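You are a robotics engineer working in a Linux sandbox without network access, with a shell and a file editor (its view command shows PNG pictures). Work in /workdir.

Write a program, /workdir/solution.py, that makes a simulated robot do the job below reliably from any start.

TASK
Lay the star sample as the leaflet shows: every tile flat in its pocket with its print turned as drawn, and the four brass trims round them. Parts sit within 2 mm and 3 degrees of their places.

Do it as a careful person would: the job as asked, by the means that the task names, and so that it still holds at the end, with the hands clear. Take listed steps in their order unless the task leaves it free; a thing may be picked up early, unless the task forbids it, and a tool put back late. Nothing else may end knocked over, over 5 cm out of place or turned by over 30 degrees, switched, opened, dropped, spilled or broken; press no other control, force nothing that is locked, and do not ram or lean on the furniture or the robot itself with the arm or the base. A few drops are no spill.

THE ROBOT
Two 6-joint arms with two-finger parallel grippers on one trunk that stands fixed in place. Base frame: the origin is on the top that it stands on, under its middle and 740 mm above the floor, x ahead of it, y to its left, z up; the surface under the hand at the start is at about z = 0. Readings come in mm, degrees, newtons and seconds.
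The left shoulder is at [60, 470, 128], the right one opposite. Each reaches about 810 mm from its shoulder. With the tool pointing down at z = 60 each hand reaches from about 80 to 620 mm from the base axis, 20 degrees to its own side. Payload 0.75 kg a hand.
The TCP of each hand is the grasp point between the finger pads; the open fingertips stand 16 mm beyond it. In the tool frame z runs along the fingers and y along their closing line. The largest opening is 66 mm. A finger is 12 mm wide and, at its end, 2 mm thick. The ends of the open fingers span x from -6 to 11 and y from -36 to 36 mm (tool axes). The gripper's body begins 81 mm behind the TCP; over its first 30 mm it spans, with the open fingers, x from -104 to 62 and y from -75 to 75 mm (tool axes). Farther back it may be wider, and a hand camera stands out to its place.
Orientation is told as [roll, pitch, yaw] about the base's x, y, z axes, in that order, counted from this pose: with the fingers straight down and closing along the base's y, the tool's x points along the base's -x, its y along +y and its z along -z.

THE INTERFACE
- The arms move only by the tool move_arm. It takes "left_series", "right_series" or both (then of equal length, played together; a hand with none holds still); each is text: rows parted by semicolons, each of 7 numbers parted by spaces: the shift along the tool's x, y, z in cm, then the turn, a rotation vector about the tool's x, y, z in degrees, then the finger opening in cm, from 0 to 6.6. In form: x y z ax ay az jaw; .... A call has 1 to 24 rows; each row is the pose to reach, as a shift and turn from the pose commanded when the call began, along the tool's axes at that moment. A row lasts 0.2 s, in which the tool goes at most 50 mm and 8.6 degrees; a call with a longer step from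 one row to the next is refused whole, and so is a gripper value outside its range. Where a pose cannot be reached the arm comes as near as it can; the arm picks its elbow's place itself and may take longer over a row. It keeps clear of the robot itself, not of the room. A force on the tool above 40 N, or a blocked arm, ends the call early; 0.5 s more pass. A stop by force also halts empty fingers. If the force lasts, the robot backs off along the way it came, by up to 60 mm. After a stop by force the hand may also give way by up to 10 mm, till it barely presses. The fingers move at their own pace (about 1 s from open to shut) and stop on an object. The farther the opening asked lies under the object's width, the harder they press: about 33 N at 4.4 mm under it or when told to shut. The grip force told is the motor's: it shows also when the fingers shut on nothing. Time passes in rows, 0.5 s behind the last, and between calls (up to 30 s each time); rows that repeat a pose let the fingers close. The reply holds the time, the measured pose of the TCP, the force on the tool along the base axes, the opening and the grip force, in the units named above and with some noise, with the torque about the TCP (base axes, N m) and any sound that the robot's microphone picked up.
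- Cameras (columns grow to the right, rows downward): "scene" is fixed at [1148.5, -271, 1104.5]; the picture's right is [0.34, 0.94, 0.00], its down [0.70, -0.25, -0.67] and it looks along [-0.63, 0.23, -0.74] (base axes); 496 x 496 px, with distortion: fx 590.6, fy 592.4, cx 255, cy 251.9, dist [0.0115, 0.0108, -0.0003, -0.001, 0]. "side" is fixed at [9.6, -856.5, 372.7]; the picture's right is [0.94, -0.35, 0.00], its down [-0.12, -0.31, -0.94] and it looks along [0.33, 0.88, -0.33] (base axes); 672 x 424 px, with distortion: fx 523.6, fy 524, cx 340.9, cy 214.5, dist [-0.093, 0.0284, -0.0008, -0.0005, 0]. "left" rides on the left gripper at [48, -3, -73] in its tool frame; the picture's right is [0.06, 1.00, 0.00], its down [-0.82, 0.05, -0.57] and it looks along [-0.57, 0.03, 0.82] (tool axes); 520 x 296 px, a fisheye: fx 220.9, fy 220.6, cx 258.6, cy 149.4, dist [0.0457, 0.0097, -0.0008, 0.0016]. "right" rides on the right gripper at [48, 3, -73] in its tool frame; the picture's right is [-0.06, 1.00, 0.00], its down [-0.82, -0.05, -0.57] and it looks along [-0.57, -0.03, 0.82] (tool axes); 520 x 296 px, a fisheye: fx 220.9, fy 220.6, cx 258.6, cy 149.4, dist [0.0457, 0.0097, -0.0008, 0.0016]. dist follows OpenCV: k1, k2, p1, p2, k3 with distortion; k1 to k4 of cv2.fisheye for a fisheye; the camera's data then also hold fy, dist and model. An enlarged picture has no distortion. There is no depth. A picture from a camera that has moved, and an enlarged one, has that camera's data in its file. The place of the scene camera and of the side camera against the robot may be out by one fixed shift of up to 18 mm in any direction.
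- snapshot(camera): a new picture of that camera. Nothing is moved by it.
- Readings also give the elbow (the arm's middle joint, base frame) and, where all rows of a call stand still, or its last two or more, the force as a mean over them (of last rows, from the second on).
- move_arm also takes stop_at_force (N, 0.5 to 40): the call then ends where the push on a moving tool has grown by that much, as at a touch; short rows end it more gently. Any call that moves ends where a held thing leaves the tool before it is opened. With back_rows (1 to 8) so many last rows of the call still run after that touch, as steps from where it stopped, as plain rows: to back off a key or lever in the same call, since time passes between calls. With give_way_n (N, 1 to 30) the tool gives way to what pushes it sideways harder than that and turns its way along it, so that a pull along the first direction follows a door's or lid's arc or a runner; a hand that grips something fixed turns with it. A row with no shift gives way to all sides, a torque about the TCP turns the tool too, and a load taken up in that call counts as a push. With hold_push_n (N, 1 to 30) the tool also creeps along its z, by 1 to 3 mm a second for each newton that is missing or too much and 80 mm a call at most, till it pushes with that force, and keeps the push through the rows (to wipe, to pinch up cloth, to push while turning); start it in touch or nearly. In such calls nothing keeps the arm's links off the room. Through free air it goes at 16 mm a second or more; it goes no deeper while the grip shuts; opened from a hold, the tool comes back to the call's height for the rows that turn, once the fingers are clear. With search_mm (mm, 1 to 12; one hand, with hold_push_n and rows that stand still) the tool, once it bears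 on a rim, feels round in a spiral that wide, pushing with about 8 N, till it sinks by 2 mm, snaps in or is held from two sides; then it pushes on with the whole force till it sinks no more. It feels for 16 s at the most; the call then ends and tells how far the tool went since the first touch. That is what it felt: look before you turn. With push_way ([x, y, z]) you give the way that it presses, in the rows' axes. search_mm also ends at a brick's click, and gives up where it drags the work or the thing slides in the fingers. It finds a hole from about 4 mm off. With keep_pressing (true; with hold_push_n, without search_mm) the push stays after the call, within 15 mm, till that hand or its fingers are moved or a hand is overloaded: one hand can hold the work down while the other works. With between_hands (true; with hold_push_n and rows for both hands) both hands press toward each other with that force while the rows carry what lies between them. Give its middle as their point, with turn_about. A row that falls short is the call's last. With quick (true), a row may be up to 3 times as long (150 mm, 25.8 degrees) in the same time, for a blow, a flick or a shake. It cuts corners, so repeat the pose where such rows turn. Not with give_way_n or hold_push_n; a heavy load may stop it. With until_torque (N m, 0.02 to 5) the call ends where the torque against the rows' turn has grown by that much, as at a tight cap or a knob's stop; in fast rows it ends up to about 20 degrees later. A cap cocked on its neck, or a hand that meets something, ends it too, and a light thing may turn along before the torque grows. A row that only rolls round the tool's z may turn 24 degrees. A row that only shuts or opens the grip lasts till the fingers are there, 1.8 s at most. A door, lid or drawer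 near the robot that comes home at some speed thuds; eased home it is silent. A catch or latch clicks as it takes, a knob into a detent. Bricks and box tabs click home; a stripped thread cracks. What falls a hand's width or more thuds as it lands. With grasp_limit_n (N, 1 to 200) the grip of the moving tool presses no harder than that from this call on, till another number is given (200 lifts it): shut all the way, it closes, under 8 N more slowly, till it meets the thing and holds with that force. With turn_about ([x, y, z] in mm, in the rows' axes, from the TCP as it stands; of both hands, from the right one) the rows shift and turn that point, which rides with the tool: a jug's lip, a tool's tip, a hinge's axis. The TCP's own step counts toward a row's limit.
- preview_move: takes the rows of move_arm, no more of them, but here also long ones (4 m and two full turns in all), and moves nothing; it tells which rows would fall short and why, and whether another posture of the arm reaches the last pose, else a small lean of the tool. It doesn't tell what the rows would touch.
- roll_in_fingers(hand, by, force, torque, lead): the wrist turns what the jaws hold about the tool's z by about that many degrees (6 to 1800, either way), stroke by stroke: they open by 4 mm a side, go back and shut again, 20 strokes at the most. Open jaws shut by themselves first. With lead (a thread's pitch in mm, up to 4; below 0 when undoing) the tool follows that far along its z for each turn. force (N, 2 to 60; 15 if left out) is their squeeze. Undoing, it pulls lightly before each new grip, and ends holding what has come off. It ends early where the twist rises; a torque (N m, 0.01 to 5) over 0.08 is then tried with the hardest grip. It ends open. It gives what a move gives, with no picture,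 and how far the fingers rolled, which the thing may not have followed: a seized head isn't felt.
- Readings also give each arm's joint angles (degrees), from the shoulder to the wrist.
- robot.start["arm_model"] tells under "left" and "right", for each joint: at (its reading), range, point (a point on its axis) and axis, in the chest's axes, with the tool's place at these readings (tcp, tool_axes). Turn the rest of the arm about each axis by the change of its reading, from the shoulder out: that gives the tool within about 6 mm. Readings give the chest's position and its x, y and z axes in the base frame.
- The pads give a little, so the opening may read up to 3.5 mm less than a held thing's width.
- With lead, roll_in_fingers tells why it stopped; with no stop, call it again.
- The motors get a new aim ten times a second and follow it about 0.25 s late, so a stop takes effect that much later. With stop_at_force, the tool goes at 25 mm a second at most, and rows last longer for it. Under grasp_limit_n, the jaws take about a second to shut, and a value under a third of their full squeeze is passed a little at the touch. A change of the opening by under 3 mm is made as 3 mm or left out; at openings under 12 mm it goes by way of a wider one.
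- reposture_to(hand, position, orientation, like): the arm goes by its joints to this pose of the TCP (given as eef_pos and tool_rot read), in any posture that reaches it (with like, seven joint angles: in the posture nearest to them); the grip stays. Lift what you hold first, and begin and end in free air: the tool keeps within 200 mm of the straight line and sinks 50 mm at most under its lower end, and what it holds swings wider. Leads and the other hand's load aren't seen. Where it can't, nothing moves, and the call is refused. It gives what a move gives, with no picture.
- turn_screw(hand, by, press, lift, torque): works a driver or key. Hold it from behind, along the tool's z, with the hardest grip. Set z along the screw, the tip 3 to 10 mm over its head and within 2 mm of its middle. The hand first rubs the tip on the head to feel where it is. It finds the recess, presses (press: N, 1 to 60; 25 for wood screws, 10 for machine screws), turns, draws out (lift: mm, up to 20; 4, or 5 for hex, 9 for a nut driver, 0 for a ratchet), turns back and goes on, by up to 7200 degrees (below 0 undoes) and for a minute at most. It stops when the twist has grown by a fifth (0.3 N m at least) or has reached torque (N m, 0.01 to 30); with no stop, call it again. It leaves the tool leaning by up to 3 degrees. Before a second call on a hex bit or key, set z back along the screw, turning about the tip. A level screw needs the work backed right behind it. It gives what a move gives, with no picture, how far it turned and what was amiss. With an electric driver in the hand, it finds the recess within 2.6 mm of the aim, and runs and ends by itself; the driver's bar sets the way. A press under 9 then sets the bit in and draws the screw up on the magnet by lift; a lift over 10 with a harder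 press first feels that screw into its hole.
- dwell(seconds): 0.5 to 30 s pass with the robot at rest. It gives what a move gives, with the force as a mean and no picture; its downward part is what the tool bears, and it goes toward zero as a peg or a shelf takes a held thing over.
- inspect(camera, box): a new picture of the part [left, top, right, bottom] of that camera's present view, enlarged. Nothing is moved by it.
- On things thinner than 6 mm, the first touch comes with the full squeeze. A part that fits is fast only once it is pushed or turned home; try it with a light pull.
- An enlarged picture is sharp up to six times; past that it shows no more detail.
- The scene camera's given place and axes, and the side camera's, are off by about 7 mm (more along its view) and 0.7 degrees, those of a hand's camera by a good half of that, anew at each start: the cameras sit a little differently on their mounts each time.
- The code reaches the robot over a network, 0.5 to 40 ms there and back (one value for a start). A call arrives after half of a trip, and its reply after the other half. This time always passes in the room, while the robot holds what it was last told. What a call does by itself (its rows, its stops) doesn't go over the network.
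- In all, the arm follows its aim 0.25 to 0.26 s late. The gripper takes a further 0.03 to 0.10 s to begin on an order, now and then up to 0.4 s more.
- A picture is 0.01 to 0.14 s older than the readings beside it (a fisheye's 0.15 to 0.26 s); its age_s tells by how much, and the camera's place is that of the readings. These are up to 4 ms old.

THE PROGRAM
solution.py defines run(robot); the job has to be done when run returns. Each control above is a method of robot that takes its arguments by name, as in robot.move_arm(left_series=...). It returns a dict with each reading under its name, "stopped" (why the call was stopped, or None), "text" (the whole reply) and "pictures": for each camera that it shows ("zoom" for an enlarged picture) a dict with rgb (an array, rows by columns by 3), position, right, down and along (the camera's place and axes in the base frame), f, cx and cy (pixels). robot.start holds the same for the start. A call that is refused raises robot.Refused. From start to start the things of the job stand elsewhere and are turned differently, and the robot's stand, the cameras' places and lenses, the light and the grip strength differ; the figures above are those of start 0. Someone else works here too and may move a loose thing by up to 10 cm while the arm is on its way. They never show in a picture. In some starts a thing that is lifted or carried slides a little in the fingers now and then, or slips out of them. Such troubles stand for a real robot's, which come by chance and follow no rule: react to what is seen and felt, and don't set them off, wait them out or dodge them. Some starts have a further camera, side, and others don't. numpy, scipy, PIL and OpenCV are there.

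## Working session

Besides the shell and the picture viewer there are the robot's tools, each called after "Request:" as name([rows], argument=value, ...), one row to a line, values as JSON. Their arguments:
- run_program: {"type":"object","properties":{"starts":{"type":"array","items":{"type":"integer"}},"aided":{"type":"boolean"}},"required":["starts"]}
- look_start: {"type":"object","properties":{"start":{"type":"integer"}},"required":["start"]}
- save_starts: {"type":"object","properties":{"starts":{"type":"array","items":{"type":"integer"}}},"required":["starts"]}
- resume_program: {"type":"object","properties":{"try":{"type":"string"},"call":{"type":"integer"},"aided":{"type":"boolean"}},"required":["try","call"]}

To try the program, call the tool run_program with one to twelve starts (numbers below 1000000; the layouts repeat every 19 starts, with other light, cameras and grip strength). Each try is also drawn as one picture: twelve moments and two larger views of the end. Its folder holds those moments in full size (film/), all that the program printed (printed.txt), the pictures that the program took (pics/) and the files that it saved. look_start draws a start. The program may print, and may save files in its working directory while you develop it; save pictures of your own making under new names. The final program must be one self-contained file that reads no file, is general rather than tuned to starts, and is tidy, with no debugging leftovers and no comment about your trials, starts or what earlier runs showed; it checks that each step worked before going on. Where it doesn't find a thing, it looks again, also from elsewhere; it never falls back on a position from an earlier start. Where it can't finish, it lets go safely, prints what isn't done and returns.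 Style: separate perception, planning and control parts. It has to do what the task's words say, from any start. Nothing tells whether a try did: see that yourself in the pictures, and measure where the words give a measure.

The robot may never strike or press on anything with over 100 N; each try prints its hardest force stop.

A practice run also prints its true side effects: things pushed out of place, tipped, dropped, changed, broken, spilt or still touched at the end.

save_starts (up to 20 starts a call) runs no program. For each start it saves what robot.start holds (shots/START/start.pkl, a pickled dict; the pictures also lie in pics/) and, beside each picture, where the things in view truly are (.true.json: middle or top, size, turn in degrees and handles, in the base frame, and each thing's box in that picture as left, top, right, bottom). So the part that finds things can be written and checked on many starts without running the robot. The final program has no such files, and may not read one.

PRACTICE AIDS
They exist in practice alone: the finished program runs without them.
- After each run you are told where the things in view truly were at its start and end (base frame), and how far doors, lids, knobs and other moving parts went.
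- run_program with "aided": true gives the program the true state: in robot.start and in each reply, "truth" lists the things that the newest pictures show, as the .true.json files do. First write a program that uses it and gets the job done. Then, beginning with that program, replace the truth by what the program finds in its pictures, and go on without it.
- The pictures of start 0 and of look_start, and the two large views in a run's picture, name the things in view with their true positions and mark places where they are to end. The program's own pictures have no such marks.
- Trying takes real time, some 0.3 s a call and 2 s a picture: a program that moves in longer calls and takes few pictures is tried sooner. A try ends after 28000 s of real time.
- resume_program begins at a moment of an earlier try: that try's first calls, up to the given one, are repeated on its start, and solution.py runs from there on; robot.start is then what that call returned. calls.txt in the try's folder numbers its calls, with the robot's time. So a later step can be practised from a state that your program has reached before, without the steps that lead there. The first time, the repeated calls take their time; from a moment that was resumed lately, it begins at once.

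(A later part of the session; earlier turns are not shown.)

```bash
cd /workdir; cat src/f_plan.py src/g_arm.py
```

```text
# ======================================================================================================
# Planning: what goes where, with which hand and which grasp
# ======================================================================================================

TILE_TOP = FLOOR + TILE_HEIGHT
TRAVEL_HEIGHT, MEETING_HEIGHT, GRASP_DEPTH = 60.0, 72.0, 5.2
LEANS = (0, 10, -10, 18, -18, 26, -26, 33, -33)
HAND_BODY = np.array(list(itertools.product((-104, 62), (-75, 75), (-81, -111))), float)
CAMERA_PLACE = np.array([48.0, 0.0, -73.0])


class Slot:
    """The place of one part in the grid's axes, the leaflet's step that fills it, and what lies there."""

    def __init__(self, step, kind, place):
        self.step, self.kind, self.pose, self.part = step, kind, place, None

    def __str__(self):
        return f"the {self.kind} {'' if self.kind == 'trim' else 'tile '}of step {self.step} at " \
               f"({self.pose[0, 3]:.0f}, {self.pose[1, 3]:.0f}) mm from the grid's middle"

    def places(self):
        """The poses in which a part is right here: a corner tile's star looks the same four ways round."""
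        return [self.pose @ pose(turn=(0, 0, yaw)) for yaw in ((0, 90, 180, 270) if self.kind == "corner" else (0,))]


def leaflet():
    """The leaflet's steps 2 to 6; the star is one quarter, repeated four times round the middle."""
    near, far = PITCH / 2, 3 * PITCH / 2
    quarter = [("centre", near, near, 180), ("point", far, near, -90), ("point", near, far, 90),
               ("corner", far, far, 0), ("trim", 0, TRIM_RADIUS, 0)]
    slots = []
    for turn, (kind, x, y, yaw) in itertools.product((0, 90, 180, 270), quarter):
        place = pose(turn=(0, 0, turn)) @ pose((x, y, FLOOR), (0, 0, yaw))
        point_step = 3 if abs(place[0, 3]) > abs(place[1, 3]) else 4
        slots.append(Slot({"centre": 2, "point": point_step, "corner": 5, "trim": 6}[kind], kind, place))
    return sorted(slots, key=lambda slot: slot.step)


def fingertip_height(tool, opening=0.0):
    """The height of the lowest corner of the fingers' ends."""
    return carry(tool, [FINGERTIP + (x, y * opening / 2, 0) for x in (-5, 5) for y in (-1, 1)])[:, 2].min()


def at_height(tool, height):
    return raised(tool, height - fingertip_height(tool))


def at_least(tool, height):
    return at_height(tool, max(height, fingertip_height(tool)))


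def face_towards(part, direction=UP):
    """The middle of the face round a part's x axis that looks most that way, in the part's axes; z points out."""
    corners = part.shape.corners
    turn = max((pose(turn=(roll, 0, 0)) for roll in (0, 90, 180, 270)), key=lambda a: direction @ (part.pose @ a)[:3, 2])
    return pose((corners.min(0) + corners.max(0) + turn[:3, 2] * np.ptp(corners, axis=0)) / 2) @ turn


def is_near(a, b):
    """Whether a part at one pose is nearly in the other."""
    return (np.abs(twist_between(a, b)) < (8, 8, 12, 20, 20, 14)).all()


def hand_of(arm):
    """An arm's fingers as a thing that hides what is behind it."""
    return Thing("hand", arm.tool, Shape(np.vstack(finger_corners(arm.width))))


def on_its_side(part):
    return abs(part.pose[2, 1]) > abs(part.pose[2, 2])


class Grasp:
    """A way to take a part from one face.

    yaw and lean turn the hand against that face and shift moves it along; the fingertips reach depth below
    the face and stand off by gap while open.
    """

    def __init__(self, part, yaw, lean, shift=0.0, direction=UP):
        self.part, self.yaw, self.lean, self.shift, self.face = part, yaw, lean, shift, face_towards(part, direction)
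        self.breadth, self.thickness = (np.ptp(part.shape.corners, axis=0) @ np.abs(self.face[:3, :3]))[1:]
        self.depth, self.gap = GRASP_DEPTH, 7.0

    @property
    def opening(self):
        return self.breadth + 2 * self.gap

    def tool_at(self, place):
        """The tool's pose when the part has this pose."""
        tool = tool_pose((self.shift, 0, 0), self.yaw, self.lean) @ pose(-FINGERTIP)
        return place @ self.face @ at_height(tool, -self.depth)

    def tool_over(self, spot):
        """The tool's pose when the part rests on a level spot with the gripped face up."""
        return self.tool_at(raised(spot, self.thickness) @ inverse(self.face))

    @property
    def tool(self):
        return self.tool_at(self.part.pose)

    @property
    def end_view(self):
        """The pose, turned as for the grasp, that has that end of a trim close before the camera which is on its side."""
        face, tool = self.part.pose @ self.face, self.tool
        end = carry(face, (np.sign(face[:3, 0] @ tool[:3, 0]) * (TRIM_LENGTH - TRIM_WIDTH) / 2, 0, 0))
        return pose(end - carry(tool, (20, 0, 50))) @ tool

    def room(self, obstacles):
        """The least distance from the obstacles at which the fingers come down and close."""
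        spots = [(x * (5 + 0.3 * up), y * (2 + 0.45 * up), -up) for x in (-1, 0, 1) for y in (0, 1) for up in (0, 7, 16)]
        openings = (self.opening, self.breadth + 1)
        points = carry(self.tool, np.vstack([finger_points(o, sign, spots) for o in openings for sign in (1, -1)]))
        return min([thing.distance(points) for thing in obstacles if thing is not self.part], default=np.inf)

    def make_room(self, obstacles):
        """Open the fingers less, or grip less deep, where neighbours are close; returns what that costs."""
        near = [thing for thing in obstacles if thing.distance([self.tool[:3, 3]]) < 60]
        choices = []
        for self.depth, self.gap in itertools.product((GRASP_DEPTH, 4.0), (7.0, 5.0, 3.5, 2.5)):
            room = min(self.room(near), self.gap / 2)
            cost = 20 / room ** 2 + 2 * (GRASP_DEPTH - self.depth) if room > 0.5 else np.inf
            choices.append((cost, self.depth, self.gap))
        cost, self.depth, self.gap = min(choices)
        return cost


def strain(arm, tool):
    """What it costs to work at a pose: a straight elbow or wrist, a wound-up wrist, a flat view, the leaflet near.

    A pose at which something has gone wrong before costs more, so that the next try is made another way.
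    """
    joints = arm.chain.reach(at_least(tool, TRAVEL_HEIGHT + 5), arm.offsets)
    if joints is None or joints[2] < 30 or joints[4] < 22 or abs(joints[5]) > 167:
        return np.inf
    sight, body = unit(tool[:3, :3] @ (FINGERTIP - CAMERA_PLACE)), carry(tool, HAND_BODY)
    excess = [(abs(joints[2] - 100) - 35) / 8, (42 - joints[4]) / 5, (abs(joints[5]) - 120) / 40,
              (np.degrees(np.arccos(-sight[2])) - 28) / 8, ((body[:, 0] - body[:, 2] / 2).max() - 470) / 15]
    failed = sum((np.abs(twist_between(tool, each)) < (20, 20, 60, 8, 8, 25)).all() for each in arm.troubles)
    return (np.maximum(excess, 0) ** 2).sum() + 3 * failed


def stretch(arm, *places):
    """A quick measure of how hard it is for an arm to reach these places."""
    return sum((np.linalg.norm(place[:2, 3] - arm.chain.points[0, :2]) / 560) ** 12 for place in places)


def cheapest(choices):
    """The rest of the choice that begins with the least cost, or None if none can be done."""
    cost, *choice = min(choices, key=lambda choice: choice[0], default=[np.inf])
    return choice if cost < np.inf else None


def overhead(arms, place, height=240.0, yaws=(90, -90), side=0, aside=0.0):
    """The easiest (arm, pose), the first arm for choice, to look down on a place; or None.

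    With the usual yaws the place's x runs across the picture. If it can, the view opens toward this side of the
    place's y, and the camera stands aside mm along that axis.
    """
    choices = []
    for (order, arm), yaw, lean, slant in itertools.product(enumerate(arms), yaws, (10, 18, 2, -8), (0, 15, -15)):
        camera = tool_pose(place[:3, 3], yaw_of(place) + yaw, slant) @ pose((0, 0, place[2, 3] - height), (0, lean, 0))
        tool, offset = camera @ pose(-CAMERA_PLACE), carry(inverse(place), camera[:3, 3])[:2] - (0, aside)
        cost = strain(arm, tool) + stretch(arm, place) + abs(lean - 10) / 6 + np.linalg.norm(offset) / 8 + order
        choices.append((cost + 4 * (side * tool[:3, 0] @ place[:3, 1] > 0), arm, tool))
    return cheapest(choices)


def best_press(arms, place):
    """The easiest (arm, pose) to set the fingertips on a place, or None."""
    tools = [(lean, tool_pose(place[:3, 3], yaw_of(place) + yaw, lean) @ pose(-FINGERTIP))
             for yaw in (0, 90, 180, 270) for lean in LEANS]
    return cheapest((strain(arm, tool) + (lean / 12) ** 2, arm, tool) for arm in arms for lean, tool in tools)


def pairings(arms, parts, slots, grid, first=None):
    """The parts and slots of one kind as (part, slot) for the next step, matched so that all stay within easy reach.

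    The part first, if there is one, gets a slot of that step and heads the list.
    """
    costs = np.array([[min(stretch(arm, part.pose, grid @ slot.pose) for arm in arms) for slot in slots]
                      for part in parts]).reshape(len(parts), len(slots))
    due, urgent = np.array([slot.step == slots[0].step for slot in slots]), np.array([part is first for part in parts])
    pairs = [(parts[i], slots[j]) for i, j in zip(*linear_sum_assignment(costs - 1e4 * np.outer(1 + urgent, due)))
             if due[j]]
    return sorted(pairs, key=lambda pair: (pair[0] is not first, stretch(arms[0], pair[0].pose)))


def best_grasp(arms, part, places, obstacles):
    """The easiest (arm, grasp, index of a place) to bring a part to one of these poses, or None."""
    choices, is_trim = [], part.kind == "trim"
    ways = itertools.product((0, 180), (0, 25, -25, 45, -45)) if is_trim else [(yaw, 0) for yaw in (0, 90, 180, 270)]
    for (yaw, shift), lean in itertools.product(ways, LEANS):
        grasp = Grasp(part, yaw, lean, shift)
        cost = grasp.make_room(obstacles) + (lean / 12) ** 2 + (shift / 15) ** 2
        for arm in arms:
            if stretch(arm, part.pose) < 25 and cost < min([choice[0] for choice in choices], default=np.inf):
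                taking = cost + strain(arm, grasp.tool) + (strain(arm, grasp.end_view) / 2 if is_trim else 0)
                choices += [(taking + strain(arm, grasp.tool_at(place)), arm, grasp, k)
                            for k, place in enumerate(places) if taking < np.inf]
    return cheapest(choices)


def leads_on(arms, kind, spot, places):
    """Whether a part that is put down at a spot can be brought from there to one of these poses."""
    return best_grasp(arms, Thing(kind, spot), places, []) is not None


def best_handover(arms, trim, middle, spots, obstacles):
    """The easiest way to stand a lying trim up: (giver, its grasp, the trim's meeting pose, taker, its grasp, spot).

    The hands meet near middle, each tilted halfway to its own side, and hold the trim side by side. A trim that
    has toppled off its board has its top turned away from the middle, so that face is the one to come up.
    """
    givings, top = [], (0, np.sign(trim.position[1] - middle[1]), 0) @ trim.pose[:3, :3]
    for (giver, taker), yaw, lean, shift in itertools.product((arms, arms[::-1]), (0, 180), LEANS[:5], (18, -18)):
        first, direction = Grasp(trim, yaw, lean, shift), unit(UP + (0, taker.outward, 0))
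        taking = first.make_room(obstacles) + strain(giver, first.tool) + strain(giver, first.end_view) / 2
        for turn, ahead in itertools.product((0, 180), (0, 40)) if taking < np.inf else ():
            face = pose((middle[0] + ahead, middle[1], MEETING_HEIGHT), (45 * taker.outward, 0, 0))
            meeting = face @ pose(turn=turn * UP) @ inverse(first.face)
            cost = taking + (lean / 10) ** 2 + strain(giver, first.tool_at(meeting))
            givings.append((cost + 15 * (direction @ meeting[:3, :3] @ top < 0), giver, first, meeting, taker, direction))
    choices = []
    for giving, giver, first, meeting, taker, direction in sorted(givings, key=lambda each: each[0])[:6]:
        for yaw, lean in itertools.product((0, 180), LEANS[:5]):
            second = Grasp(Thing("trim", meeting), yaw, lean, -first.shift, direction)
            cost = giving + (lean / 10) ** 2 + strain(taker, second.tool)
            choices += [(cost + strain(taker, second.tool_over(spot)), giver, first, meeting, taker, second, spot)
                        for spot in spots if cost < np.inf]
    return cheapest(choices)


# ======================================================================================================
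# Control: one soft arm and its camera
# ======================================================================================================

WIDE, CLOSE = (112, 0, 408, 296), (150, 0, 370, 220)


class Mishap(Exception):
    """A step did not go as planned: the hand met something, lost its load, or a thing was not where expected."""


class GridLost(Mishap):
    """The grid does not show where it was."""


class Load:
    """A part in the fingers, in the tool's axes: what was known as it was gripped, and how it sits now.

    Its refuge is a pose of the tool at which it can be let go, over a surface at the height floor.
    """

    def __init__(self, grasp, tool):
        self.part, self.breadth, self.opening = grasp.part, grasp.breadth, grasp.opening
        self.refuge, self.floor = tool, grasp.part.bottom
        self.known = grasp.part.carried(inverse(tool))
        face = aligned(self.known.pose @ grasp.face, np.array([0.0, 1.0, 0.0]))
        face[1, 3] = 0
        self.known.pose = self.pose = face @ inverse(grasp.face)
        free = np.diag([1, 0, 1, 0, 1, 0])
        self.known.spread = free @ self.known.spread @ free + spread_of((0.2, 0.5, 0.2), (0.4, 0.3, 0.6))


class Arm:
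    """Brings the fingers to poses in the room, allowing for the joints' offsets, sag and friction.

    A joint only follows once its command is some way ahead, so the commands lead the joints by the middle
    (sag) and the half width (slack) of that dead band. Both are learned further from every small step.
    """

    SCATTER = np.array([0.08, 0.14, 0.18, 0.15, 0.2, 0.18])

    def __init__(self, robot, side):
        self.robot, self.side, self.outward = robot, side, 1 if side == "left" else -1
        self.chain = Chain(robot.start, side)
        self.offsets, self.drift = np.zeros(6), np.zeros(6)
        self.sag, self.slack = np.array([0, -1.1, -0.58, 0, 0, 0]), np.array([0.3, 0.66, 0.43, 0.07, 0.13, 0.18])
        self.mounts, self.mount_error, self.white = {}, np.eye(4), np.ones(3)
        self.opening, self.load, self.troubles = FULL_OPENING, None, []
        self.read(robot.start)
        self.command = self.reading

    def read(self, reply):
        def value(name):
            return np.array(reply[f"{self.side}_{name}"], float)
        axes = Rotation.from_euler("xyz", value("tool_rot"), degrees=True).as_matrix() @ TOOL_DOWN
        self.reading, self.all_joints = frame(value("eef_pos"), axes), value("joint angles")
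        joints = self.chain.solve(self.reading, self.all_joints[Chain.JOINTS])
        self.joints = self.all_joints[Chain.JOINTS] if joints is None else joints
        self.width, self.force = float(value("grip_width")), value("contact_force")

    @property
    def tool(self):
        """Where the tool is believed to be in truth."""
        return twisted(self.chain.place(self.joints + self.offsets), self.drift)

    @property
    def holds(self):
        return self.load is not None and abs(self.width - self.load.breadth + 1) < 2.5

    def locate(self, tool):
        """Take it that the tool is now at this pose."""
        self.drift = twist_between(self.chain.place(self.joints + self.offsets), tool)

    def joints_for(self, tool):
        joints = self.chain.reach(twisted(tool, -self.drift), self.offsets)
        if joints is None:
            raise Mishap("a pose is out of reach")
        return joints

    def look(self, box=WIDE):
        picture = self.robot.inspect(camera=self.side, box=list(box))["pictures"]["zoom"]
        if box not in self.mounts:
            axes = np.transpose([picture["right"], picture["down"], picture["along"]])
            self.mounts[box] = inverse(self.reading) @ frame(picture["position"], axes)
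            self.mounts[box][:3, 3] = next(iter(self.mounts.values()))[:3, 3]
        return View(picture, self.mount_error @ self.mounts[box], self.tool, self.width, self.white)

    def lead(self, joints, way=0.0):
        """The pose to command for these angles when the joints move this way; the shoulder lags more far out."""
        far = np.eye(6)[1] * (self.chain.span(joints) - 450) / 100
        return self.chain.place(joints + self.sag - 0.28 * far + way * (self.slack + 0.1 * far))

    def call(self, control, **arguments):
        try:
            reply = control(**arguments)
        except self.robot.Refused as refusal:
            raise Mishap(str(refusal)) from refusal
        self.read(reply)
        if reply["stopped"]:
            self.command = self.lead(self.joints)
            raise Mishap(reply["stopped"])

    def send(self, poses):
        """Command these poses, one row each or as many as the step to it needs."""
        steps = []
        for before, after in zip([self.command, *poses], poses):
            step = twist_between(before, after)
            count = int(max(np.linalg.norm(step[:3]) / 49, np.linalg.norm(step[3:]) / 8.4)) + 1
            steps += [twisted(before, step * (k + 1) / count) for k in range(count)]
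        for first in range(0, len(steps), 24):
            part, back = steps[first:first + 24], inverse(self.command)
            twists = [twist_between(np.eye(4), back @ each) for each in part]
            rows = [" ".join(f"{v:.4f}" for v in (*t[:3] / 10, *t[3:], self.opening / 10)) for t in twists]
            self.call(self.robot.move_arm, **{f"{self.side}_series": "; ".join(rows)})
            self.command = part[-1]

    def move(self, *tools, pace=30.0):
        """Move the tool through these poses on straight lines."""
        path, way, rows = [self.joints], np.zeros(6), []
        for tool in tools:
            path += self.chain.line(path[-1], self.joints_for(tool), pace)
        if any(joints is None for joints in path):
            raise Mishap("the way is out of reach")
        for before, after in zip(path, path[1:]):
            way = np.where(np.abs(after - before) > 0.01, np.sign(after - before), way)
            rows += [self.lead(joints, way) for joints in ([after] if rows else [before, after])]
        self.send([*rows, rows[-1], self.lead(path[-1])])

    def miss(self, tool):
        """The twist that the fingertips still have to make, in the level axes of that pose."""
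        twist = twist_between(self.tool @ pose(FINGERTIP), tool @ pose(FINGERTIP))
        return (twist.reshape(2, 3) @ heading(tool)).ravel()

    def nudge(self, tool, tolerance, clearance=0.0):
        """One small step toward a pose, or to clearance mm above it.

        Every joint that moves ends a little off, so of the three big ones only those move that have to.
        """
        now, slope = self.chain.forward(self.joints + self.offsets)
        slope[:3] += np.radians(np.cross(slope[3:].T, now[:3, :3] @ FINGERTIP)).T
        slope = np.kron(np.eye(2), heading(tool).T) @ slope / tolerance[:, None]
        miss, choices = self.miss(tool) / tolerance, []
        for big in itertools.product((0, 1), repeat=3):
            moved = np.r_[big, 1, 1, 1]
            solver = np.linalg.pinv(slope * moved)
            spread = np.linalg.norm(slope * moved * self.SCATTER, axis=1)
            if (np.abs(miss - slope @ solver @ miss) < 0.7).all():
                choices.append((spread @ spread, spread[2], moved, solver))
        _, spread, moved, solver = min(choices, key=lambda choice: choice[0])
        step = solver @ miss
        lift = max(clearance / tolerance[2], 1.2 * spread - 0.7, 0.0)
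        if clearance:
            step += lift * np.linalg.pinv((slope * moved)[[0, 1, 2, 5]])[:, 2]
            way = np.sign(step)
        else:
            way, step = np.sign(step), step + lift * solver[:, 2]
        way *= moved * np.clip(np.abs(step) / 0.1 + (np.arange(6) < 3), 0, 1)
        start, shares = self.joints, [0.3, 0.6, 0.8, 0.95, 1, 1] if np.abs(step).max() > 1 else [1, 1]
        self.send([*(self.lead(start + share * step, way) for share in shares), self.lead(start + step)])
        short = 0.12 * np.clip(start + step - self.joints, -0.6, 0.6) * (step * way > 0.2)
        self.sag, self.slack = self.sag + short, np.clip(self.slack + short * way, 0.03, 1.2)

    def grip(self, opening):
        self.opening = opening
        self.send([self.command])

    def reseat(self, tool):
        """Go to a pose in free air by the joints, which also tells again exactly what is commanded."""
        like = self.all_joints.copy()
        like[Chain.JOINTS] = self.joints_for(tool)
        command = self.lead(like[Chain.JOINTS])
        angles = Rotation.from_matrix(command[:3, :3] @ TOOL_DOWN).as_euler("xyz", degrees=True)
        self.call(self.robot.reposture_to, hand=self.side, position=command[:3, 3].tolist(),
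                  orientation=angles.tolist(), like=like.tolist())
        self.command = command
```

```bash
cd /workdir; cat src/h_bench.py
```

```text
# ======================================================================================================
# Control: looking round and keeping track of what lies where
# ======================================================================================================

class Bench:
    """The two arms and all that is known of the grid, the loose parts and the laid ones."""

    def __init__(self, robot):
        self.arms = [Arm(robot, "left"), Arm(robot, "right")]
        self.grid, self.loose, self.slots = Thing("grid", pose((300, 0, 0))), [], leaflet()
        self.busy, self.boards = None, []

    @property
    def laid(self):
        return [slot.part for slot in self.slots if slot.part]

    @property
    def obstacles(self):
        block = Shape(list(itertools.product((-RIM_OUTER, RIM_OUTER), (-RIM_OUTER, RIM_OUTER), (0, RIB_TOP))))
        return [*self.loose, *self.laid, Thing("grid", self.grid.pose, block)]

    @property
    def busy_first(self):
        return sorted(self.arms, key=lambda arm: arm is not self.busy)

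    def on_grid(self, part):
        return np.abs(carry(inverse(self.grid.pose) @ part.pose, part.shape.point)[:, :2]).max(1).min() < RIM_OUTER - 3

    def is_clear(self, part, place, margin):
        """Whether a part would keep this far from all other loose ones in that pose."""
        outline = carry(place, part.shape.point)
        return all(other.distance(outline) > margin for other in self.loose if other is not part)

    def spots(self, part):
        """The free poses in which a part can be put down for a while: before or behind the grid, or on a board."""
        away = RIM_OUTER + (35 if part.kind == "trim" else 55)
        middle = np.mean([board[1] for board in self.boards] or [0.0])
        spots = [pose((x, middle, 0), (0, 0, 90)) for x in self.grid.position[0] + (-away, away) if 105 < x < 465]
        spots += [pose((*board, BOARD_TOP)) for board in self.boards]
        block = self.obstacles[-1]
        return [spot @ pose(turn=turn * UP) for spot in spots for turn in (0, 180)
                if self.is_clear(part, spot, 15) and block.distance(carry(spot, part.shape.point) * (1, 1, 0)) > 12]

    def parking(self, arm):
        return tool_pose((230, arm.outward * 400, 230))

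    def use(self, arm):
        """Let this arm (or none) have the bench: the other one goes up and to its own side."""
        if self.busy not in (arm, None):
            self.park(self.busy)
        self.busy = arm

    def park(self, arm):
        self.rise(arm, 130)
        arm.move(self.parking(arm), pace=45)

    def rise(self, arm, height):
        """Bring the fingertips straight up to at least this height, drawing in as far as the reach demands."""
        if fingertip_height(arm.tool) < height - 8:
            joints = arm.chain.drawn_in(twisted(at_height(arm.tool, height), -arm.drift), arm.joints + arm.offsets)
            if joints is None:
                raise Mishap("the hand cannot be raised")
            arm.move(twisted(arm.chain.place(joints), arm.drift), pace=20)

    def travel(self, arm, goal, opening=None):
        """Go to a pose above the work; large turns are made well back from the leaflet."""
        self.use(arm)
        self.rise(arm, TRAVEL_HEIGHT)
        arm.drift, arm.opening, way = np.zeros(6), opening or arm.opening, []
        if abs(arm.joints_for(goal) - arm.joints)[5] > 50 or arm.load and arm.load.part.kind == "trim":
            way = [pose((370 - tool[0, 3], 0, 0)) @ tool for tool in (arm.tool, goal) if tool[0, 3] > 380]
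        arm.move(*way, goal, pace=30 if arm.load else 45)

    def view_from(self, arm, tool, box=WIDE):
        self.travel(arm, tool, FULL_OPENING)
        return arm.look(box)

    def view_down(self, place, box=WIDE, **way):
        """A view from above a place, set right by the grid if the place is on it; the busy arm took it."""
        choice = overhead(self.busy_first, place, **way)
        if choice is None:
            raise Mishap("a place cannot be looked at")
        view = self.view_from(*choice, box)
        if np.abs(carry(inverse(self.grid.pose), place[:3, 3])[:2]).max() < RIM_OUTER:
            view.landmarks = self.sight_grid(self.busy, view, 1.5)
        return view

    def calibrate(self):
        """Find the grid, and learn from several views of it each camera's mount and each arm's joint offsets."""
        for arm in self.arms:
            arm.reseat(tool_pose((*arm.tool[:2, 3], 260)))
        for arm in self.arms:
            arm.move(self.parking(arm), pace=45)
        for _ in range(4):
            try:
                sightings = [sighting for arm in self.arms for sighting in self.study_grid(arm)]
                self.grid.pose, offsets = joint_offsets(sightings, self.grid.pose)
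                for arm in self.arms:
                    arm.offsets, arm.drift = offsets[arm], np.zeros(6)
                dbg('grid', self.grid.position, yaw_of(self.grid.pose), [a.offsets for a in self.arms], 'worst', np.abs([twist_between(a.chain.place(q + a.offsets), self.grid.pose @ T) for a, q, T in sightings]).max(0))
                first = self.arms[0]
                return self.sight_grid(first, self.view_from(first, tool_pose(self.grid.position + (-80, 80, 110))))
            except Mishap as mishap:
                dbg('survey', mishap)
                self.free_hands()
        raise Mishap("the grid could not be made out")

    def study_grid(self, arm):
        """Sightings of the grid from four sides; the fingers, seen in all, tell how the camera is mounted."""
        views, joints = [self.find_grid(arm)], [arm.joints]
        floor = carry(self.grid.pose, [slot.pose[:3, 3] for slot in self.slots])
        colour = np.median(views[0].colours(floor, views[0].cover([]), 0.0), 0) * arm.white
        arm.white = colour / colour.mean()
        for x, y, yaw in ((-90, 70, 0), (-10, 40, 90), (40, 80, -120)):
            arm.move(tool_pose(self.grid.position + (x, arm.outward * y, 110), arm.outward * yaw), pace=45)
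            views.append(arm.look())
            joints.append(arm.joints)
        correction = fit_fingers(views)
        if correction is None:
            raise Mishap("the fingers could not be made out")
        arm.mount_error = correction @ arm.mount_error
        views[0].tool = views[0].tool @ inverse(correction)
        for k, view in enumerate(views):
            view.mount = correction @ view.mount
            if k:
                drift = twist_between(arm.chain.place(joints[k - 1]), views[k - 1].tool)
                view.tool = twisted(arm.chain.place(joints[k]), drift)
                self.sight_grid(arm, view, loose=3.0)
        return [(arm, angles, inverse(self.grid.pose) @ view.tool) for angles, view in zip(joints, views)]

    def find_grid(self, arm):
        """Find the grid afresh from high above; what is laid in it goes with it. Returns the view."""
        for x, y, yaw in ((230, 30, 0), (160, 90, 0), (280, 110, -40), (200, -20, 30)):
            view = self.view_from(arm, tool_pose((x, arm.outward * y, 230), arm.outward * yaw))
            place = locate_grid(view, [inverse(self.grid.pose) @ part.pose for part in self.laid], self.laid)
            if place is not None:
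                for part in self.laid:
                    part.pose = place @ inverse(self.grid.pose) @ part.pose
                self.grid.pose = place
                arm.locate(view.tool)
                return view
        raise Mishap("the grid is not in sight")

    def sight_grid(self, arm, view, loose=1.0, others=()):
        """Tell from a view where the tool is against the grid; loose scales how far off it may be.

        Returns the Edges of the grid and of each laid part.
        """
        believed, landmarks = view.tool, [self.grid, *self.laid]
        scale = loose * pixels_per_mm(view, carry(believed, FINGERTIP) * (1, 1, 0) + (0, 0, FLOOR))
        found = fit(view, landmarks, narrowing(max(5 * scale, 5)), spread_of(3 * loose, 0.7 * loose), others=others)
        share = sum(edges.count(2.0) for edges in found.values()) / max(sum(edges.expected for edges in found.values()), 60)
        jump = twist_between(believed @ pose(FINGERTIP), view.tool @ pose(FINGERTIP))
        view.note = 'grid %.2f %s' % (share, jump[[0, 1, 2, 5]])
        if share < 0.5 or np.linalg.norm(jump[:3]) > 9 * loose or np.linalg.norm(jump[3:]) > 2 * loose:
            dbg(view.note)
            raise GridLost("the grid is not where it was")
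        arm.locate(view.tool)
        return found

    def scan(self, view, middle, half):
        """Note the loose parts that a view shows round middle; returns those that were not known yet."""
        new = []
        for tile in find_tiles(view, middle, half, self.laid):
            same = [part for part in self.loose
                    if part.kind == tile.kind and np.linalg.norm((part.position - tile.position)[:2]) < 20]
            self.loose = [part for part in self.loose if part not in same] + [tile]
            new += [] if same else [tile]
        trims = [part for part in self.loose + self.laid if part.kind == "trim"]
        bars = [Thing("trim", raised(bar, -TRIM_HEIGHT / 2), rough=True) for bar in bar_guesses(view, middle, half, trims)]
        self.loose += bars
        return new + bars

    def study_trim(self, trim):
        """Look straight down on a rough trim to tell exactly where and how it lies; forget it if it is not there."""
        place = pose(trim.middle, (0, 0, yaw_of(trim.pose)))
        for side in (0, 0, 1, -1):
            view = self.view_down(place, side=side)
            known = [part for part in self.loose + self.laid if part.kind == "trim" and not part.rough]
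            bars = bar_guesses(view, place[:3, 3], 180, known)
            if not bars:
                self.loose.remove(trim)
                return
            aimed, place = place, min(bars, key=lambda bar: np.linalg.norm(carry(inverse(place), bar[:3, 3]) * (0.2, 1, 0)))
            trim.pose = raised(place, -TRIM_HEIGHT / 2)
            if (np.abs(carry(inverse(place), aimed[:3, 3])[:2]) < (25, 11)).all():
                seen = identify_trim(view, place, known, self.on_grid(trim))
                dbg('   study', place[:2, 3], ' '.join('%.0f/%.2f/%d/%.0f' % (s / 4, e.share(), shows_ends(e, known), np.degrees(np.arctan2(e.thing.pose[2, 1], e.thing.pose[2, 2]))) for s, e in sorted(identify_trim.fits, key=lambda x: -x[0])[:6]), seen and (seen.middle, round(yaw_of(seen.pose), 1), seen.pose[2, :3]))
                if seen:
                    trim.pose, trim.spread, trim.rough = seen.pose, seen.spread, False
                    self.loose = [part for part in self.loose if not part.rough or trim.distance([part.middle]) > 5]
                    return

    def missing(self, kind):
        wanted = sum(slot.kind == kind and not slot.part for slot in self.slots)
        return wanted - sum(part.kind == kind for part in self.loose)

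    def search(self, kinds):
        """Look over the bench, the likeliest places first, till enough parts of these kinds are known."""
        for x, y in ((220, 245), (220, 380), (140, 160), (320, 300), (140, 330), (300, 130), (260, 520), (200, 10)):
            for arm in self.busy_first:
                if all(self.missing(kind) <= 0 for kind in kinds):
                    return
                spot = np.array([x, self.grid.position[1] + arm.outward * y, 250])
                self.scan(self.view_from(arm, tool_pose(spot)), spot + (110, 0, 0), 240)

    def survey(self):
        """Find all the tiles; the middle of those on either side is the middle of a board."""
        self.search(["centre", "point", "corner"])
        for side in (1, -1):
            row = [part.position[:2] for part in self.loose
                   if part.kind != "trim" and side * (part.position - self.grid.position)[1] > 0]
            self.boards += [np.mean(row, 0)] if len(row) > 4 else []

    def gather(self, kind):
        """The loose parts of one kind whose poses are known, looked for first if there are too few."""
        for _ in range(2):
            self.search([kind])
            for part in sorted(self.loose, key=lambda part: stretch(self.busy_first[0], part.pose)):
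                if part.kind == kind and part.rough and part in self.loose:
                    self.study_trim(part)
            if kind != "trim" or self.missing(kind) <= 0:
                break
        return [part for part in self.loose if part.kind == kind and not part.rough]

    def look_for(self, part):
        """Look down on where a part was last; returns what is found anew of its kind near there, or None."""
        self.loose = [each for each in self.loose if each is not part]
        place = pose(part.middle, (0, 0, yaw_of(part.pose)))
        for yaws in ((90, -90), (0, 180)):
            view = self.view_down(place, yaws=yaws)
            found = [each for each in self.scan(view, place[:3, 3], 200) if each.kind == part.kind]
            if found:
                found = min(found, key=lambda each: np.linalg.norm(each.middle - part.middle))
                if found.rough:
                    self.study_trim(found)
                return found if found in self.loose else None
        return None

    def doubtful(self):
        """The slots whose parts do not show in their places in views of the whole sample."""
        unseen = [slot for slot in self.slots if slot.part]
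        for yaw in (90, 180, -90):
            if unseen:
                found = self.view_down(self.grid.pose, height=280.0, yaws=(yaw, yaw + 30, yaw - 30)).landmarks
                dbg('   overview', ' '.join('%.2f' % (found[slot.part].count(1.6) / max(found[slot.part].expected, 30)) for slot in unseen))
                unseen = [slot for slot in unseen if found[slot.part].count(1.6) < 0.7 * max(found[slot.part].expected, 30)]
        return unseen

    def free_hands(self):
        """After a mishap: get both hands up into free air and make sure of what they are commanded."""
        for arm in self.busy_first[::-1]:
            if not arm.holds and arm.load:
                arm.load, arm.opening = None, arm.load.opening
            try:
                self.rise(arm, TRAVEL_HEIGHT + 10)
            except Mishap as mishap:
                print(f"The {arm.side} hand did not rise freely: {mishap}")
            arm.reseat(at_least(arm.tool, TRAVEL_HEIGHT + 15) if arm is self.busy else self.parking(arm))
```

```bash
cd /workdir; cat src/i_hands.py src/j_job.py
```

```text
# ======================================================================================================
# Control: taking parts and laying them
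# ======================================================================================================

class Hands:
    """What the hands do with one part, steered by their cameras."""

    def __init__(self, bench):
        self.bench = bench

    def servo(self, arm, sight, aim, tolerance, hover=0.0, capture=np.inf, tries=14):
        """Look and nudge in turn till the fingertips are at aim(); the tolerance widens as the tries go by.

        The hand stays hover mm above that while it is farther off to the side, or turned more, than capture.
        """
        tolerance, hovers, held_up = np.array(tolerance, float), True, 0
        for count in range(tries):
            self.note = ''
            sight()
            miss = arm.miss(aim())
            dbg('      miss', miss, self.note)
            if (np.abs(miss) <= tolerance * (1 + count / tries)).all():
                return
            held_up = held_up + 1 if miss[2] < -3 and not hovers else 0
            if held_up == 2:
                raise Mishap("the hand has come down on something")
            hovers = (np.abs(miss[[0, 1, 5]]) >= capture).any()
            arm.nudge(aim(), tolerance, hover * hovers)
        raise Mishap("the hand does not settle")

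    def sight_part(self, arm, part, box, reach):
        """Correct a loose part's pose from a new picture; reach is how many mm it may be off."""
        bench, view, seen, before = self.bench, arm.look(box), copy.copy(part), part.pose
        if bench.on_grid(part):
            bench.sight_grid(arm, view, others=[part])
        others = [thing for thing in bench.loose + bench.laid if thing is not part]
        scale = pixels_per_mm(view, carry(view.tool, FINGERTIP) * (1, 1, 0) + UP * part.top)
        edges = refine_loose(view, seen, others, narrowing(reach * scale), reach, 4.0)
        moved = np.linalg.norm(seen.position - part.position)
        if edges.share(1.8) < 0.55 or moved > 2.5 * reach or not shows_print(view, seen):
            dbg('lost part %.2f' % edges.share(1.8), twist_between(before, seen.pose))
            raise Mishap(f"a {part.kind} part is not where it was")
        part.spread = part.spread + spread_of(reach / 9, reach / 30)
        part.learn(seen.pose, edges.spread)
        if part.kind != "trim" and tilt_of(part.pose) < 4:
            part.learn(aligned(part.pose, UP), spread_of(100.0, (0.4, 0.4, 100.0)))
        self.note = 'part %.2f seen %s -> %s z %.1f tilt %.1f' % (edges.share(1.8), twist_between(before, seen.pose), twist_between(before, part.pose)[[0, 1, 2]], part.bottom, tilt_of(part.pose))

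    def sight_load(self, arm):
        """Measure how the part sits in the fingers; returns the view, in which the part hides what is behind it."""
        if not arm.holds:
            raise Mishap("the part is not in the fingers")
        load = arm.load
        view = arm.look(WIDE if load.part.kind == "trim" else CLOSE)
        for reach, give in ((8, 2.0), (30, 6.0)):
            seen = Thing(load.part.kind, view.tool @ load.pose)
            spread = spread_of((2 * give, 1.0, 2 * give), (0.5, give, 1.0), view.tool[:3, :3])
            edges = fit(view, [seen], narrowing(reach), free={seen: spread})[seen]
            if edges.share(1.8) > 0.55:
                break
        else:
            dbg('held', edges.share(1.8))
            raise Mishap("the part cannot be made out in the fingers")
        part = load.known.carried(view.tool)
        if not part.learn(seen.pose, edges.spread):
            dbg('SLID', twist_between(load.known.pose, inverse(view.tool) @ part.pose))
            load.known = part.carried(inverse(view.tool))
        load.pose = inverse(view.tool) @ part.pose
        self.note = 'held %.2f seen %s -> %s' % (edges.share(1.8), twist_between(load.known.pose, inverse(view.tool) @ seen.pose), twist_between(load.known.pose, load.pose)[[0, 1, 2, 4]])
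        view.riders.append(carry(load.pose, part.shape.corners))
        return view

    def sight_both(self, arm, loose):
        view = self.sight_load(arm)
        self.bench.sight_grid(arm, view, loose)
        self.note += ' ' + view.note

    def take(self, arm, grasp):
        """Pick up a loose part; a trim's end is looked at first, to tell where its middle is."""
        bench, part = self.bench, grasp.part
        is_trim, height = part.kind == "trim", max(TRAVEL_HEIGHT, part.top + 30)
        if is_trim:
            bench.travel(arm, at_least(grasp.end_view, height), FULL_OPENING)
            self.sight_part(arm, part, CLOSE, 10.0)
            dbg('   end', self.note)
        bench.travel(arm, at_height(grasp.tool, height + 5), FULL_OPENING)
        self.sight_part(arm, part, WIDE, 4.0 if is_trim else 7.0)
        dbg('   above', self.note)
        if grasp.make_room(bench.obstacles) == np.inf:
            raise Mishap("there is no room for the fingers")
        arm.opening = grasp.opening
        arm.move(backed(grasp.tool, grasp.depth + 7), pace=15)
        self.servo(arm, lambda: self.sight_part(arm, part, WIDE if is_trim else CLOSE, 3.0), lambda: grasp.tool,
                   (1.5, min(1.5, grasp.gap / 2.5), 1.1, 1.6, 1.6, 0.8 if is_trim else 1.5),
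                   hover=grasp.depth + 5, capture=(4, max(grasp.gap - 3, 1.0), 3))
        self.close_on(arm, grasp)
        bench.loose.remove(part)
        arm.move(raised(arm.tool, 4), at_height(arm.tool, height), pace=12)
        self.sight_load(arm)
        dbg('   lifted', self.note)

    def close_on(self, arm, grasp):
        arm.grip(max(grasp.breadth - 10, 0))
        arm.load = Load(grasp, arm.tool)
        dbg('   gripped', arm.width, arm.load.pose[:3, 3], np.sqrt(np.diag(arm.load.known.spread)), arm.force)
        if not arm.holds:
            self.let_go(arm, grasp.opening)
            raise Mishap("the fingers did not close on the part as they should")

    def let_go(self, arm, opening):
        arm.load.part.pose, arm.load = arm.tool @ arm.load.pose, None
        arm.grip(opening)

    def put(self, arm, place):
        """Let the held part go just over a place in the grid, with the fingertips clear of the laid tiles.

        A trim comes down outside its place, where the mitres of its neighbours leave it more room. It is
        lowered into its channel and eased against the rim, as it would stay leaning on the rib's sloping side.
        """
        bench, part = self.bench, arm.load.part

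        def aim(outward=0.0, bottom=RIM_TOP + 1):
            tool = bench.grid.pose @ place @ pose((0, outward, bottom - FLOOR)) @ inverse(arm.load.pose)
            return at_least(tool, TILE_TOP + 2.2)

        def sight():
            self.sight_both(arm, 0.6)
        bench.travel(arm, at_least(aim(), TRAVEL_HEIGHT))
        self.sight_both(arm, 1.5)
        dbg('   over', self.note)
        if part.kind == "trim":
            arm.move(raised(aim(4.0), 17), pace=12)
            self.servo(arm, sight, lambda: aim(4.0, RIM_TOP + 3.5), (1.2, 1.2, 1.5, 1.5, 0.6, 0.4), 14.0, (2.2, 2.2, 0.8))
            self.servo(arm, sight, lambda: aim(0.6), (0.7, 0.7, 1.5, 1.5, 0.6, 0.3))
            self.servo(arm, sight, lambda: aim(0.5, FLOOR), (1.0, 0.9, 1.0, 1.8, 0.6, 0.35))
            arm.nudge(aim(2.2, FLOOR), np.array([1.0, 0.9, 1.0, 1.8, 0.6, 0.35]))
            sight(); dbg('      pushed', arm.miss(aim(0.0, FLOOR)), self.note, 'bottom %.1f' % (arm.tool @ arm.load.pose)[2, 3], arm.force)
        else:
            arm.move(raised(aim(), 10), pace=12)
            self.servo(arm, sight, aim, (0.55, 0.55, 1.3, 1.5, 1.5, 0.6), 9.0, (2.2, 2.2, 1.5))
        self.let_go(arm, arm.load.breadth + 10)
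        part.pose = bench.grid.pose @ place
        bench.rise(arm, TRAVEL_HEIGHT)

    def set_down(self, arm):
        """Let the held part go just over its refuge; it is a loose part again."""
        load, part, tolerance = arm.load, arm.load.part, np.array([2.5, 2.5, 1.3, 2.0, 1.5, 2.0])
        tool = raised(load.refuge, load.floor + 2.5 - carry(load.refuge @ load.pose, part.shape.corners)[:, 2].min())
        self.bench.travel(arm, at_least(tool, TRAVEL_HEIGHT))
        arm.move(raised(tool, 7), pace=12)
        for _ in range(4):
            if (np.abs(arm.miss(tool)) > tolerance).any():
                arm.nudge(tool, tolerance)
        self.let_go(arm, load.opening)
        part.pose, part.spread, part.rough = raised(part.pose, -2.5), spread_of(6.0, 6.0), part.kind == "trim"
        self.bench.loose.append(part)
        self.bench.rise(arm, TRAVEL_HEIGHT)

    def move_aside(self, arm, grasp, spot):
        self.take(arm, grasp)
        arm.load.refuge, arm.load.floor = grasp.tool_over(spot), spot[2, 3]
        self.set_down(arm)

    def stand_up(self, giver, first, meeting, taker, second, spot):
        """Roll a lying trim upright by passing it from hand to hand over the grid, by which both hands steer."""
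        bench, trim = self.bench, first.part
        self.take(giver, first)
        bench.travel(giver, meeting @ inverse(giver.load.pose))
        self.sight_both(giver, 2.0)
        dbg('   meeting', self.note)
        trim.pose, trim.spread, second.part = giver.tool @ giver.load.pose, spread_of(1.5, 1.0), trim

        def sight(loose=0.8):
            view = taker.look()
            bench.sight_grid(taker, view, loose, others=[trim, hand_of(giver)])
            self.note = view.note
        try:
            taker.drift, taker.opening = np.zeros(6), second.opening
            taker.move(backed(second.tool, 90), backed(second.tool, 35))
            sight(2.0)
            dbg('   taker', self.note)
            taker.move(backed(second.tool, second.depth + 7), pace=12)
            self.servo(taker, sight, lambda: second.tool, (2.5, 1.2, 1.3, 1.6, 1.2, 1.0), second.depth + 5, (5, 3.5, 3))
            self.close_on(taker, second)
            taker.load.refuge, taker.load.floor, bench.busy = second.tool_over(spot), spot[2, 3], taker
            self.let_go(giver, first.opening)
        finally:
            free = giver if taker.load else taker
            free.move(backed(free.tool, 60), pace=15)
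            bench.park(free)
        self.sight_load(taker)
        dbg('   passed', self.note)
        self.set_down(taker)

    def lies_right(self, part, place, view):
        self.bench.sight_grid(self.bench.busy, view, others=[part])
        off = misfit(view, part, place, self.bench.laid)
        dbg('   misfit', off, twist_between(np.eye(4), inverse(place) @ part.pose), view.note)
        return (off < (3.2 if part.kind == "trim" else 1.35, 1.35)).all()

    def settle(self, part, place, glance):
        """Whether a part lies flat in a place; a tile that rests on a rib there is drawn off it.

        With glance, a tile is first looked at from where the busy hand is. A trim is looked at from over the
        tiles, since it gleams from straight above and mirrors the rim from outside.
        """
        bench = self.bench
        if part.kind == "trim":
            return self.lies_right(part, place, bench.view_down(place, side=-1, aside=-60.0))
        if glance and self.lies_right(part, place, bench.busy.look(CLOSE)):
            return True
        for tries_left in (3, 2, 1, 0):
            if self.lies_right(part, place, bench.view_down(place, CLOSE, height=170.0, yaws=(0, 90, 180, 270))):
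                return True
            if not tries_left or not is_near(part.pose, place):
                return False
            self.coax(part, place)

    def coax(self, tile, place):
        """Press lightly on a tile and draw it toward its pocket, on past it by what the arm gives."""
        dbg('COAX')
        bench, way = self.bench, twist_between(tile.pose, place) * (1, 1, 0, 0, 0, 1)
        choice = best_press(bench.busy_first, tile.pose)
        if choice is None:
            raise Mishap("a tile on a rib is out of reach")
        arm, tool = choice
        bench.travel(arm, at_height(tool, TRAVEL_HEIGHT), 24.0)
        bench.sight_grid(arm, arm.look(), others=[tile])
        pressing = at_height(tool, TILE_TOP - 1.5)
        arm.move(raised(pressing, 12), pace=12)
        arm.move(pressing, pace=3)
        dbg('   pressed', arm.miss(pressing), arm.force)
        arm.move(twisted(pressing, 1.2 * way + np.r_[3 * unit(way[:3]), 0, 0, 0]), pace=1.5)
        dbg('   drawn', arm.miss(pressing), arm.force)
        bench.rise(arm, TRAVEL_HEIGHT)
        tile.pose = twisted(tile.pose, twist_between(tile.pose, place) / 2)


# ======================================================================================================
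# The job: the leaflet's steps in their order, and what to do after a mishap
# ======================================================================================================

class Job:
    """Fills the slots step by step. After a mishap it looks where the part in hand has got to and takes that first."""

    ROUNDS = 20

    def __init__(self, robot):
        self.bench = Bench(robot)
        self.hands = Hands(self.bench)
        self.part = self.first = self.trouble = None

    def open_slots(self):
        return [slot for slot in self.bench.slots if not slot.part]

    def places(self, slot):
        return [self.bench.grid.pose @ place for place in slot.places()]

    def lay_sample(self):
        self.bench.calibrate()
        self.bench.survey()
        for _ in range(3):
            while self.open_slots():
                step = self.open_slots()[0].step
                self.persist(self.advance, lambda: all(slot.step != step for slot in self.open_slots()))
            self.persist(self.inspect_sample)
            if not self.open_slots():
                return

    def persist(self, action, done=None):
        """Repeat an action till done() holds, or else till it has once gone through; recover after each mishap."""
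        for _ in range(self.ROUNDS):
            try:
                if self.trouble:
                    self.recover()
                if not (done and done()):
                    checkpoint(self.bench)
                    action()
                if not done or done():
                    return
            except Mishap as mishap:
                dbg('MISHAP', mishap)
                print(f"Mishap: {mishap}")
                self.trouble, arm = mishap, self.bench.busy
                arm.troubles.append(arm.tool)
                if arm.load:
                    arm.load.part.pose = arm.tool @ arm.load.pose
        raise Mishap("too many tries have failed")

    def advance(self):
        """Lay one part of the step that is due, or else get one ready for that."""
        bench, kind = self.bench, self.open_slots()[0].kind
        stray = [part for part in bench.loose if bench.on_grid(part) and not part.rough]
        self.first = self.first if self.first in bench.loose else next(iter(stray), None)
        if self.first and self.first.kind != kind:
            parts, tried = [], self.move_aside(self.first)
        else:
            parts, slots = bench.gather(kind), [slot for slot in self.open_slots() if slot.kind == kind]
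            lying, upright = ([part for part in parts if on_its_side(part) == side] for side in (True, False))
            pairs = pairings(bench.busy_first, upright, slots, bench.grid.pose, self.first)
            pairs = [(part, slot) for part, slot in pairs if bench.is_clear(part, self.places(slot)[0], 1.0)]
            tried = self.stand_up(lying) or any(step(*pair) for step in (self.lay, self.move_aside) for pair in pairs)
        if not tried:
            self.part = self.first or next(iter(parts), None)
            raise Mishap(f"no {kind} part can be taken")

    def lay(self, part, slot):
        """Bring a part to its slot; returns whether there was a way to try that."""
        bench, places = self.bench, self.places(slot)
        choice = best_grasp(bench.arms, part, places, bench.obstacles)
        if not choice:
            return False
        (arm, grasp, k), self.part = choice, part
        dbg(arm.side, slot, 'from', part.position, 'yaw', grasp.yaw, 'lean', grasp.lean, 'gap', grasp.gap, 'shift', grasp.shift, 'slot yaw %.0f' % wrapped(yaw_of(places[k]) + grasp.yaw))
        self.hands.take(arm, grasp)
        self.hands.put(arm, slot.places()[k])
        self.accept(part, slot, places[k], glance=True)
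        return True

    def accept(self, part, slot, place, glance=False):
        """Count a part as laid if it lies right in its slot; else it is a loose part, and the first to be taken."""
        bench = self.bench
        bench.loose, slot.part = [each for each in bench.loose if each is not part], None
        if self.hands.settle(part, place, glance):
            slot.part, part.pose, part.rough, self.first = part, place, False, None
        else:
            dbg('NOT SEATED')
            self.first = bench.look_for(part)
        self.part = None

    def move_aside(self, part, slot=None):
        """Put a part on a free spot, one from which its slot can be reached; returns whether there was a way."""
        bench = self.bench
        spots = [spot for spot in bench.spots(part) if not slot or leads_on(bench.arms, part.kind, spot, self.places(slot))]
        choice = best_grasp(bench.arms, part, spots, bench.obstacles)
        if not choice:
            return False
        (arm, grasp, k), self.part = choice, part
        dbg('ASIDE', arm.side, part.kind, part.position, 'to', spots[k][:3, 3])
        self.hands.move_aside(arm, grasp, spots[k])
        self.first = bench.look_for(part)
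        return True

    def stand_up(self, trims):
        """Stand up one of these lying trims; returns whether there was a way to try that."""
        bench = self.bench
        places = [place for slot in self.open_slots() for place in self.places(slot)]
        middle = np.clip(bench.grid.position, (250, -40, 0), (330, 40, 0))
        for trim in trims:
            spots = [spot for spot in bench.spots(trim) if leads_on(bench.arms, "trim", spot, places)]
            choice = best_handover(bench.arms, trim, middle, spots, bench.obstacles)
            if choice:
                dbg('STAND UP', choice[0].side, trim.position, choice[1].yaw, choice[1].lean, choice[1].gap, 'to', choice[5][:3, 3])
                self.part = trim
                self.hands.stand_up(*choice)
                self.first = bench.look_for(trim)
                return True
        return False

    def inspect_sample(self):
        """Look over the finished sample, and closely at whatever does not plainly lie right."""
        for slot in self.bench.doubtful():
            dbg('DOUBT', slot)
            self.part = slot.part
            self.accept(slot.part, slot, slot.part.pose)

    def recover(self):
        """Put back what is still held, find the grid again if need be, and see where the part in hand is now."""
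        bench = self.bench
        bench.free_hands()
        if bench.busy.load:
            self.hands.set_down(bench.busy)
        if isinstance(self.trouble, GridLost):
            bench.find_grid(bench.busy)
        if self.part:
            self.part = self.first = bench.look_for(self.part)
            dbg('FOUND', self.part and (self.part.kind, self.part.middle, round(yaw_of(self.part.pose)), round(tilt_of(self.part.pose))))
        slots = self.open_slots()
        for slot in (slot for slot in slots if slot.step == slots[0].step):
            for place in self.places(slot):
                if self.part and self.part.kind == slot.kind and is_near(self.part.pose, place):
                    self.accept(self.part, slot, place)
        self.part = self.trouble = None

    def finish(self):
        """Leave the hands empty and clear, and tell what is not done."""
        bench = self.bench
        for _ in range(3):
            try:
                if self.trouble:
                    bench.free_hands()
                if bench.busy and bench.busy.load:
                    self.hands.set_down(bench.busy)
                bench.use(None)
                break
            except Mishap as mishap:
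                print(f"The hands are not clear yet: {mishap}")
                self.trouble = mishap
        for slot in self.open_slots():
            print(f"Not done: {slot}")
        if not self.open_slots():
            print("The sample is laid.")


def run(robot):
    job = Job(robot)
    try:
        job.lay_sample()
    except Mishap as mishap:
        print(f"Giving up: {mishap}")
        job.trouble = mishap
    job.finish()
```

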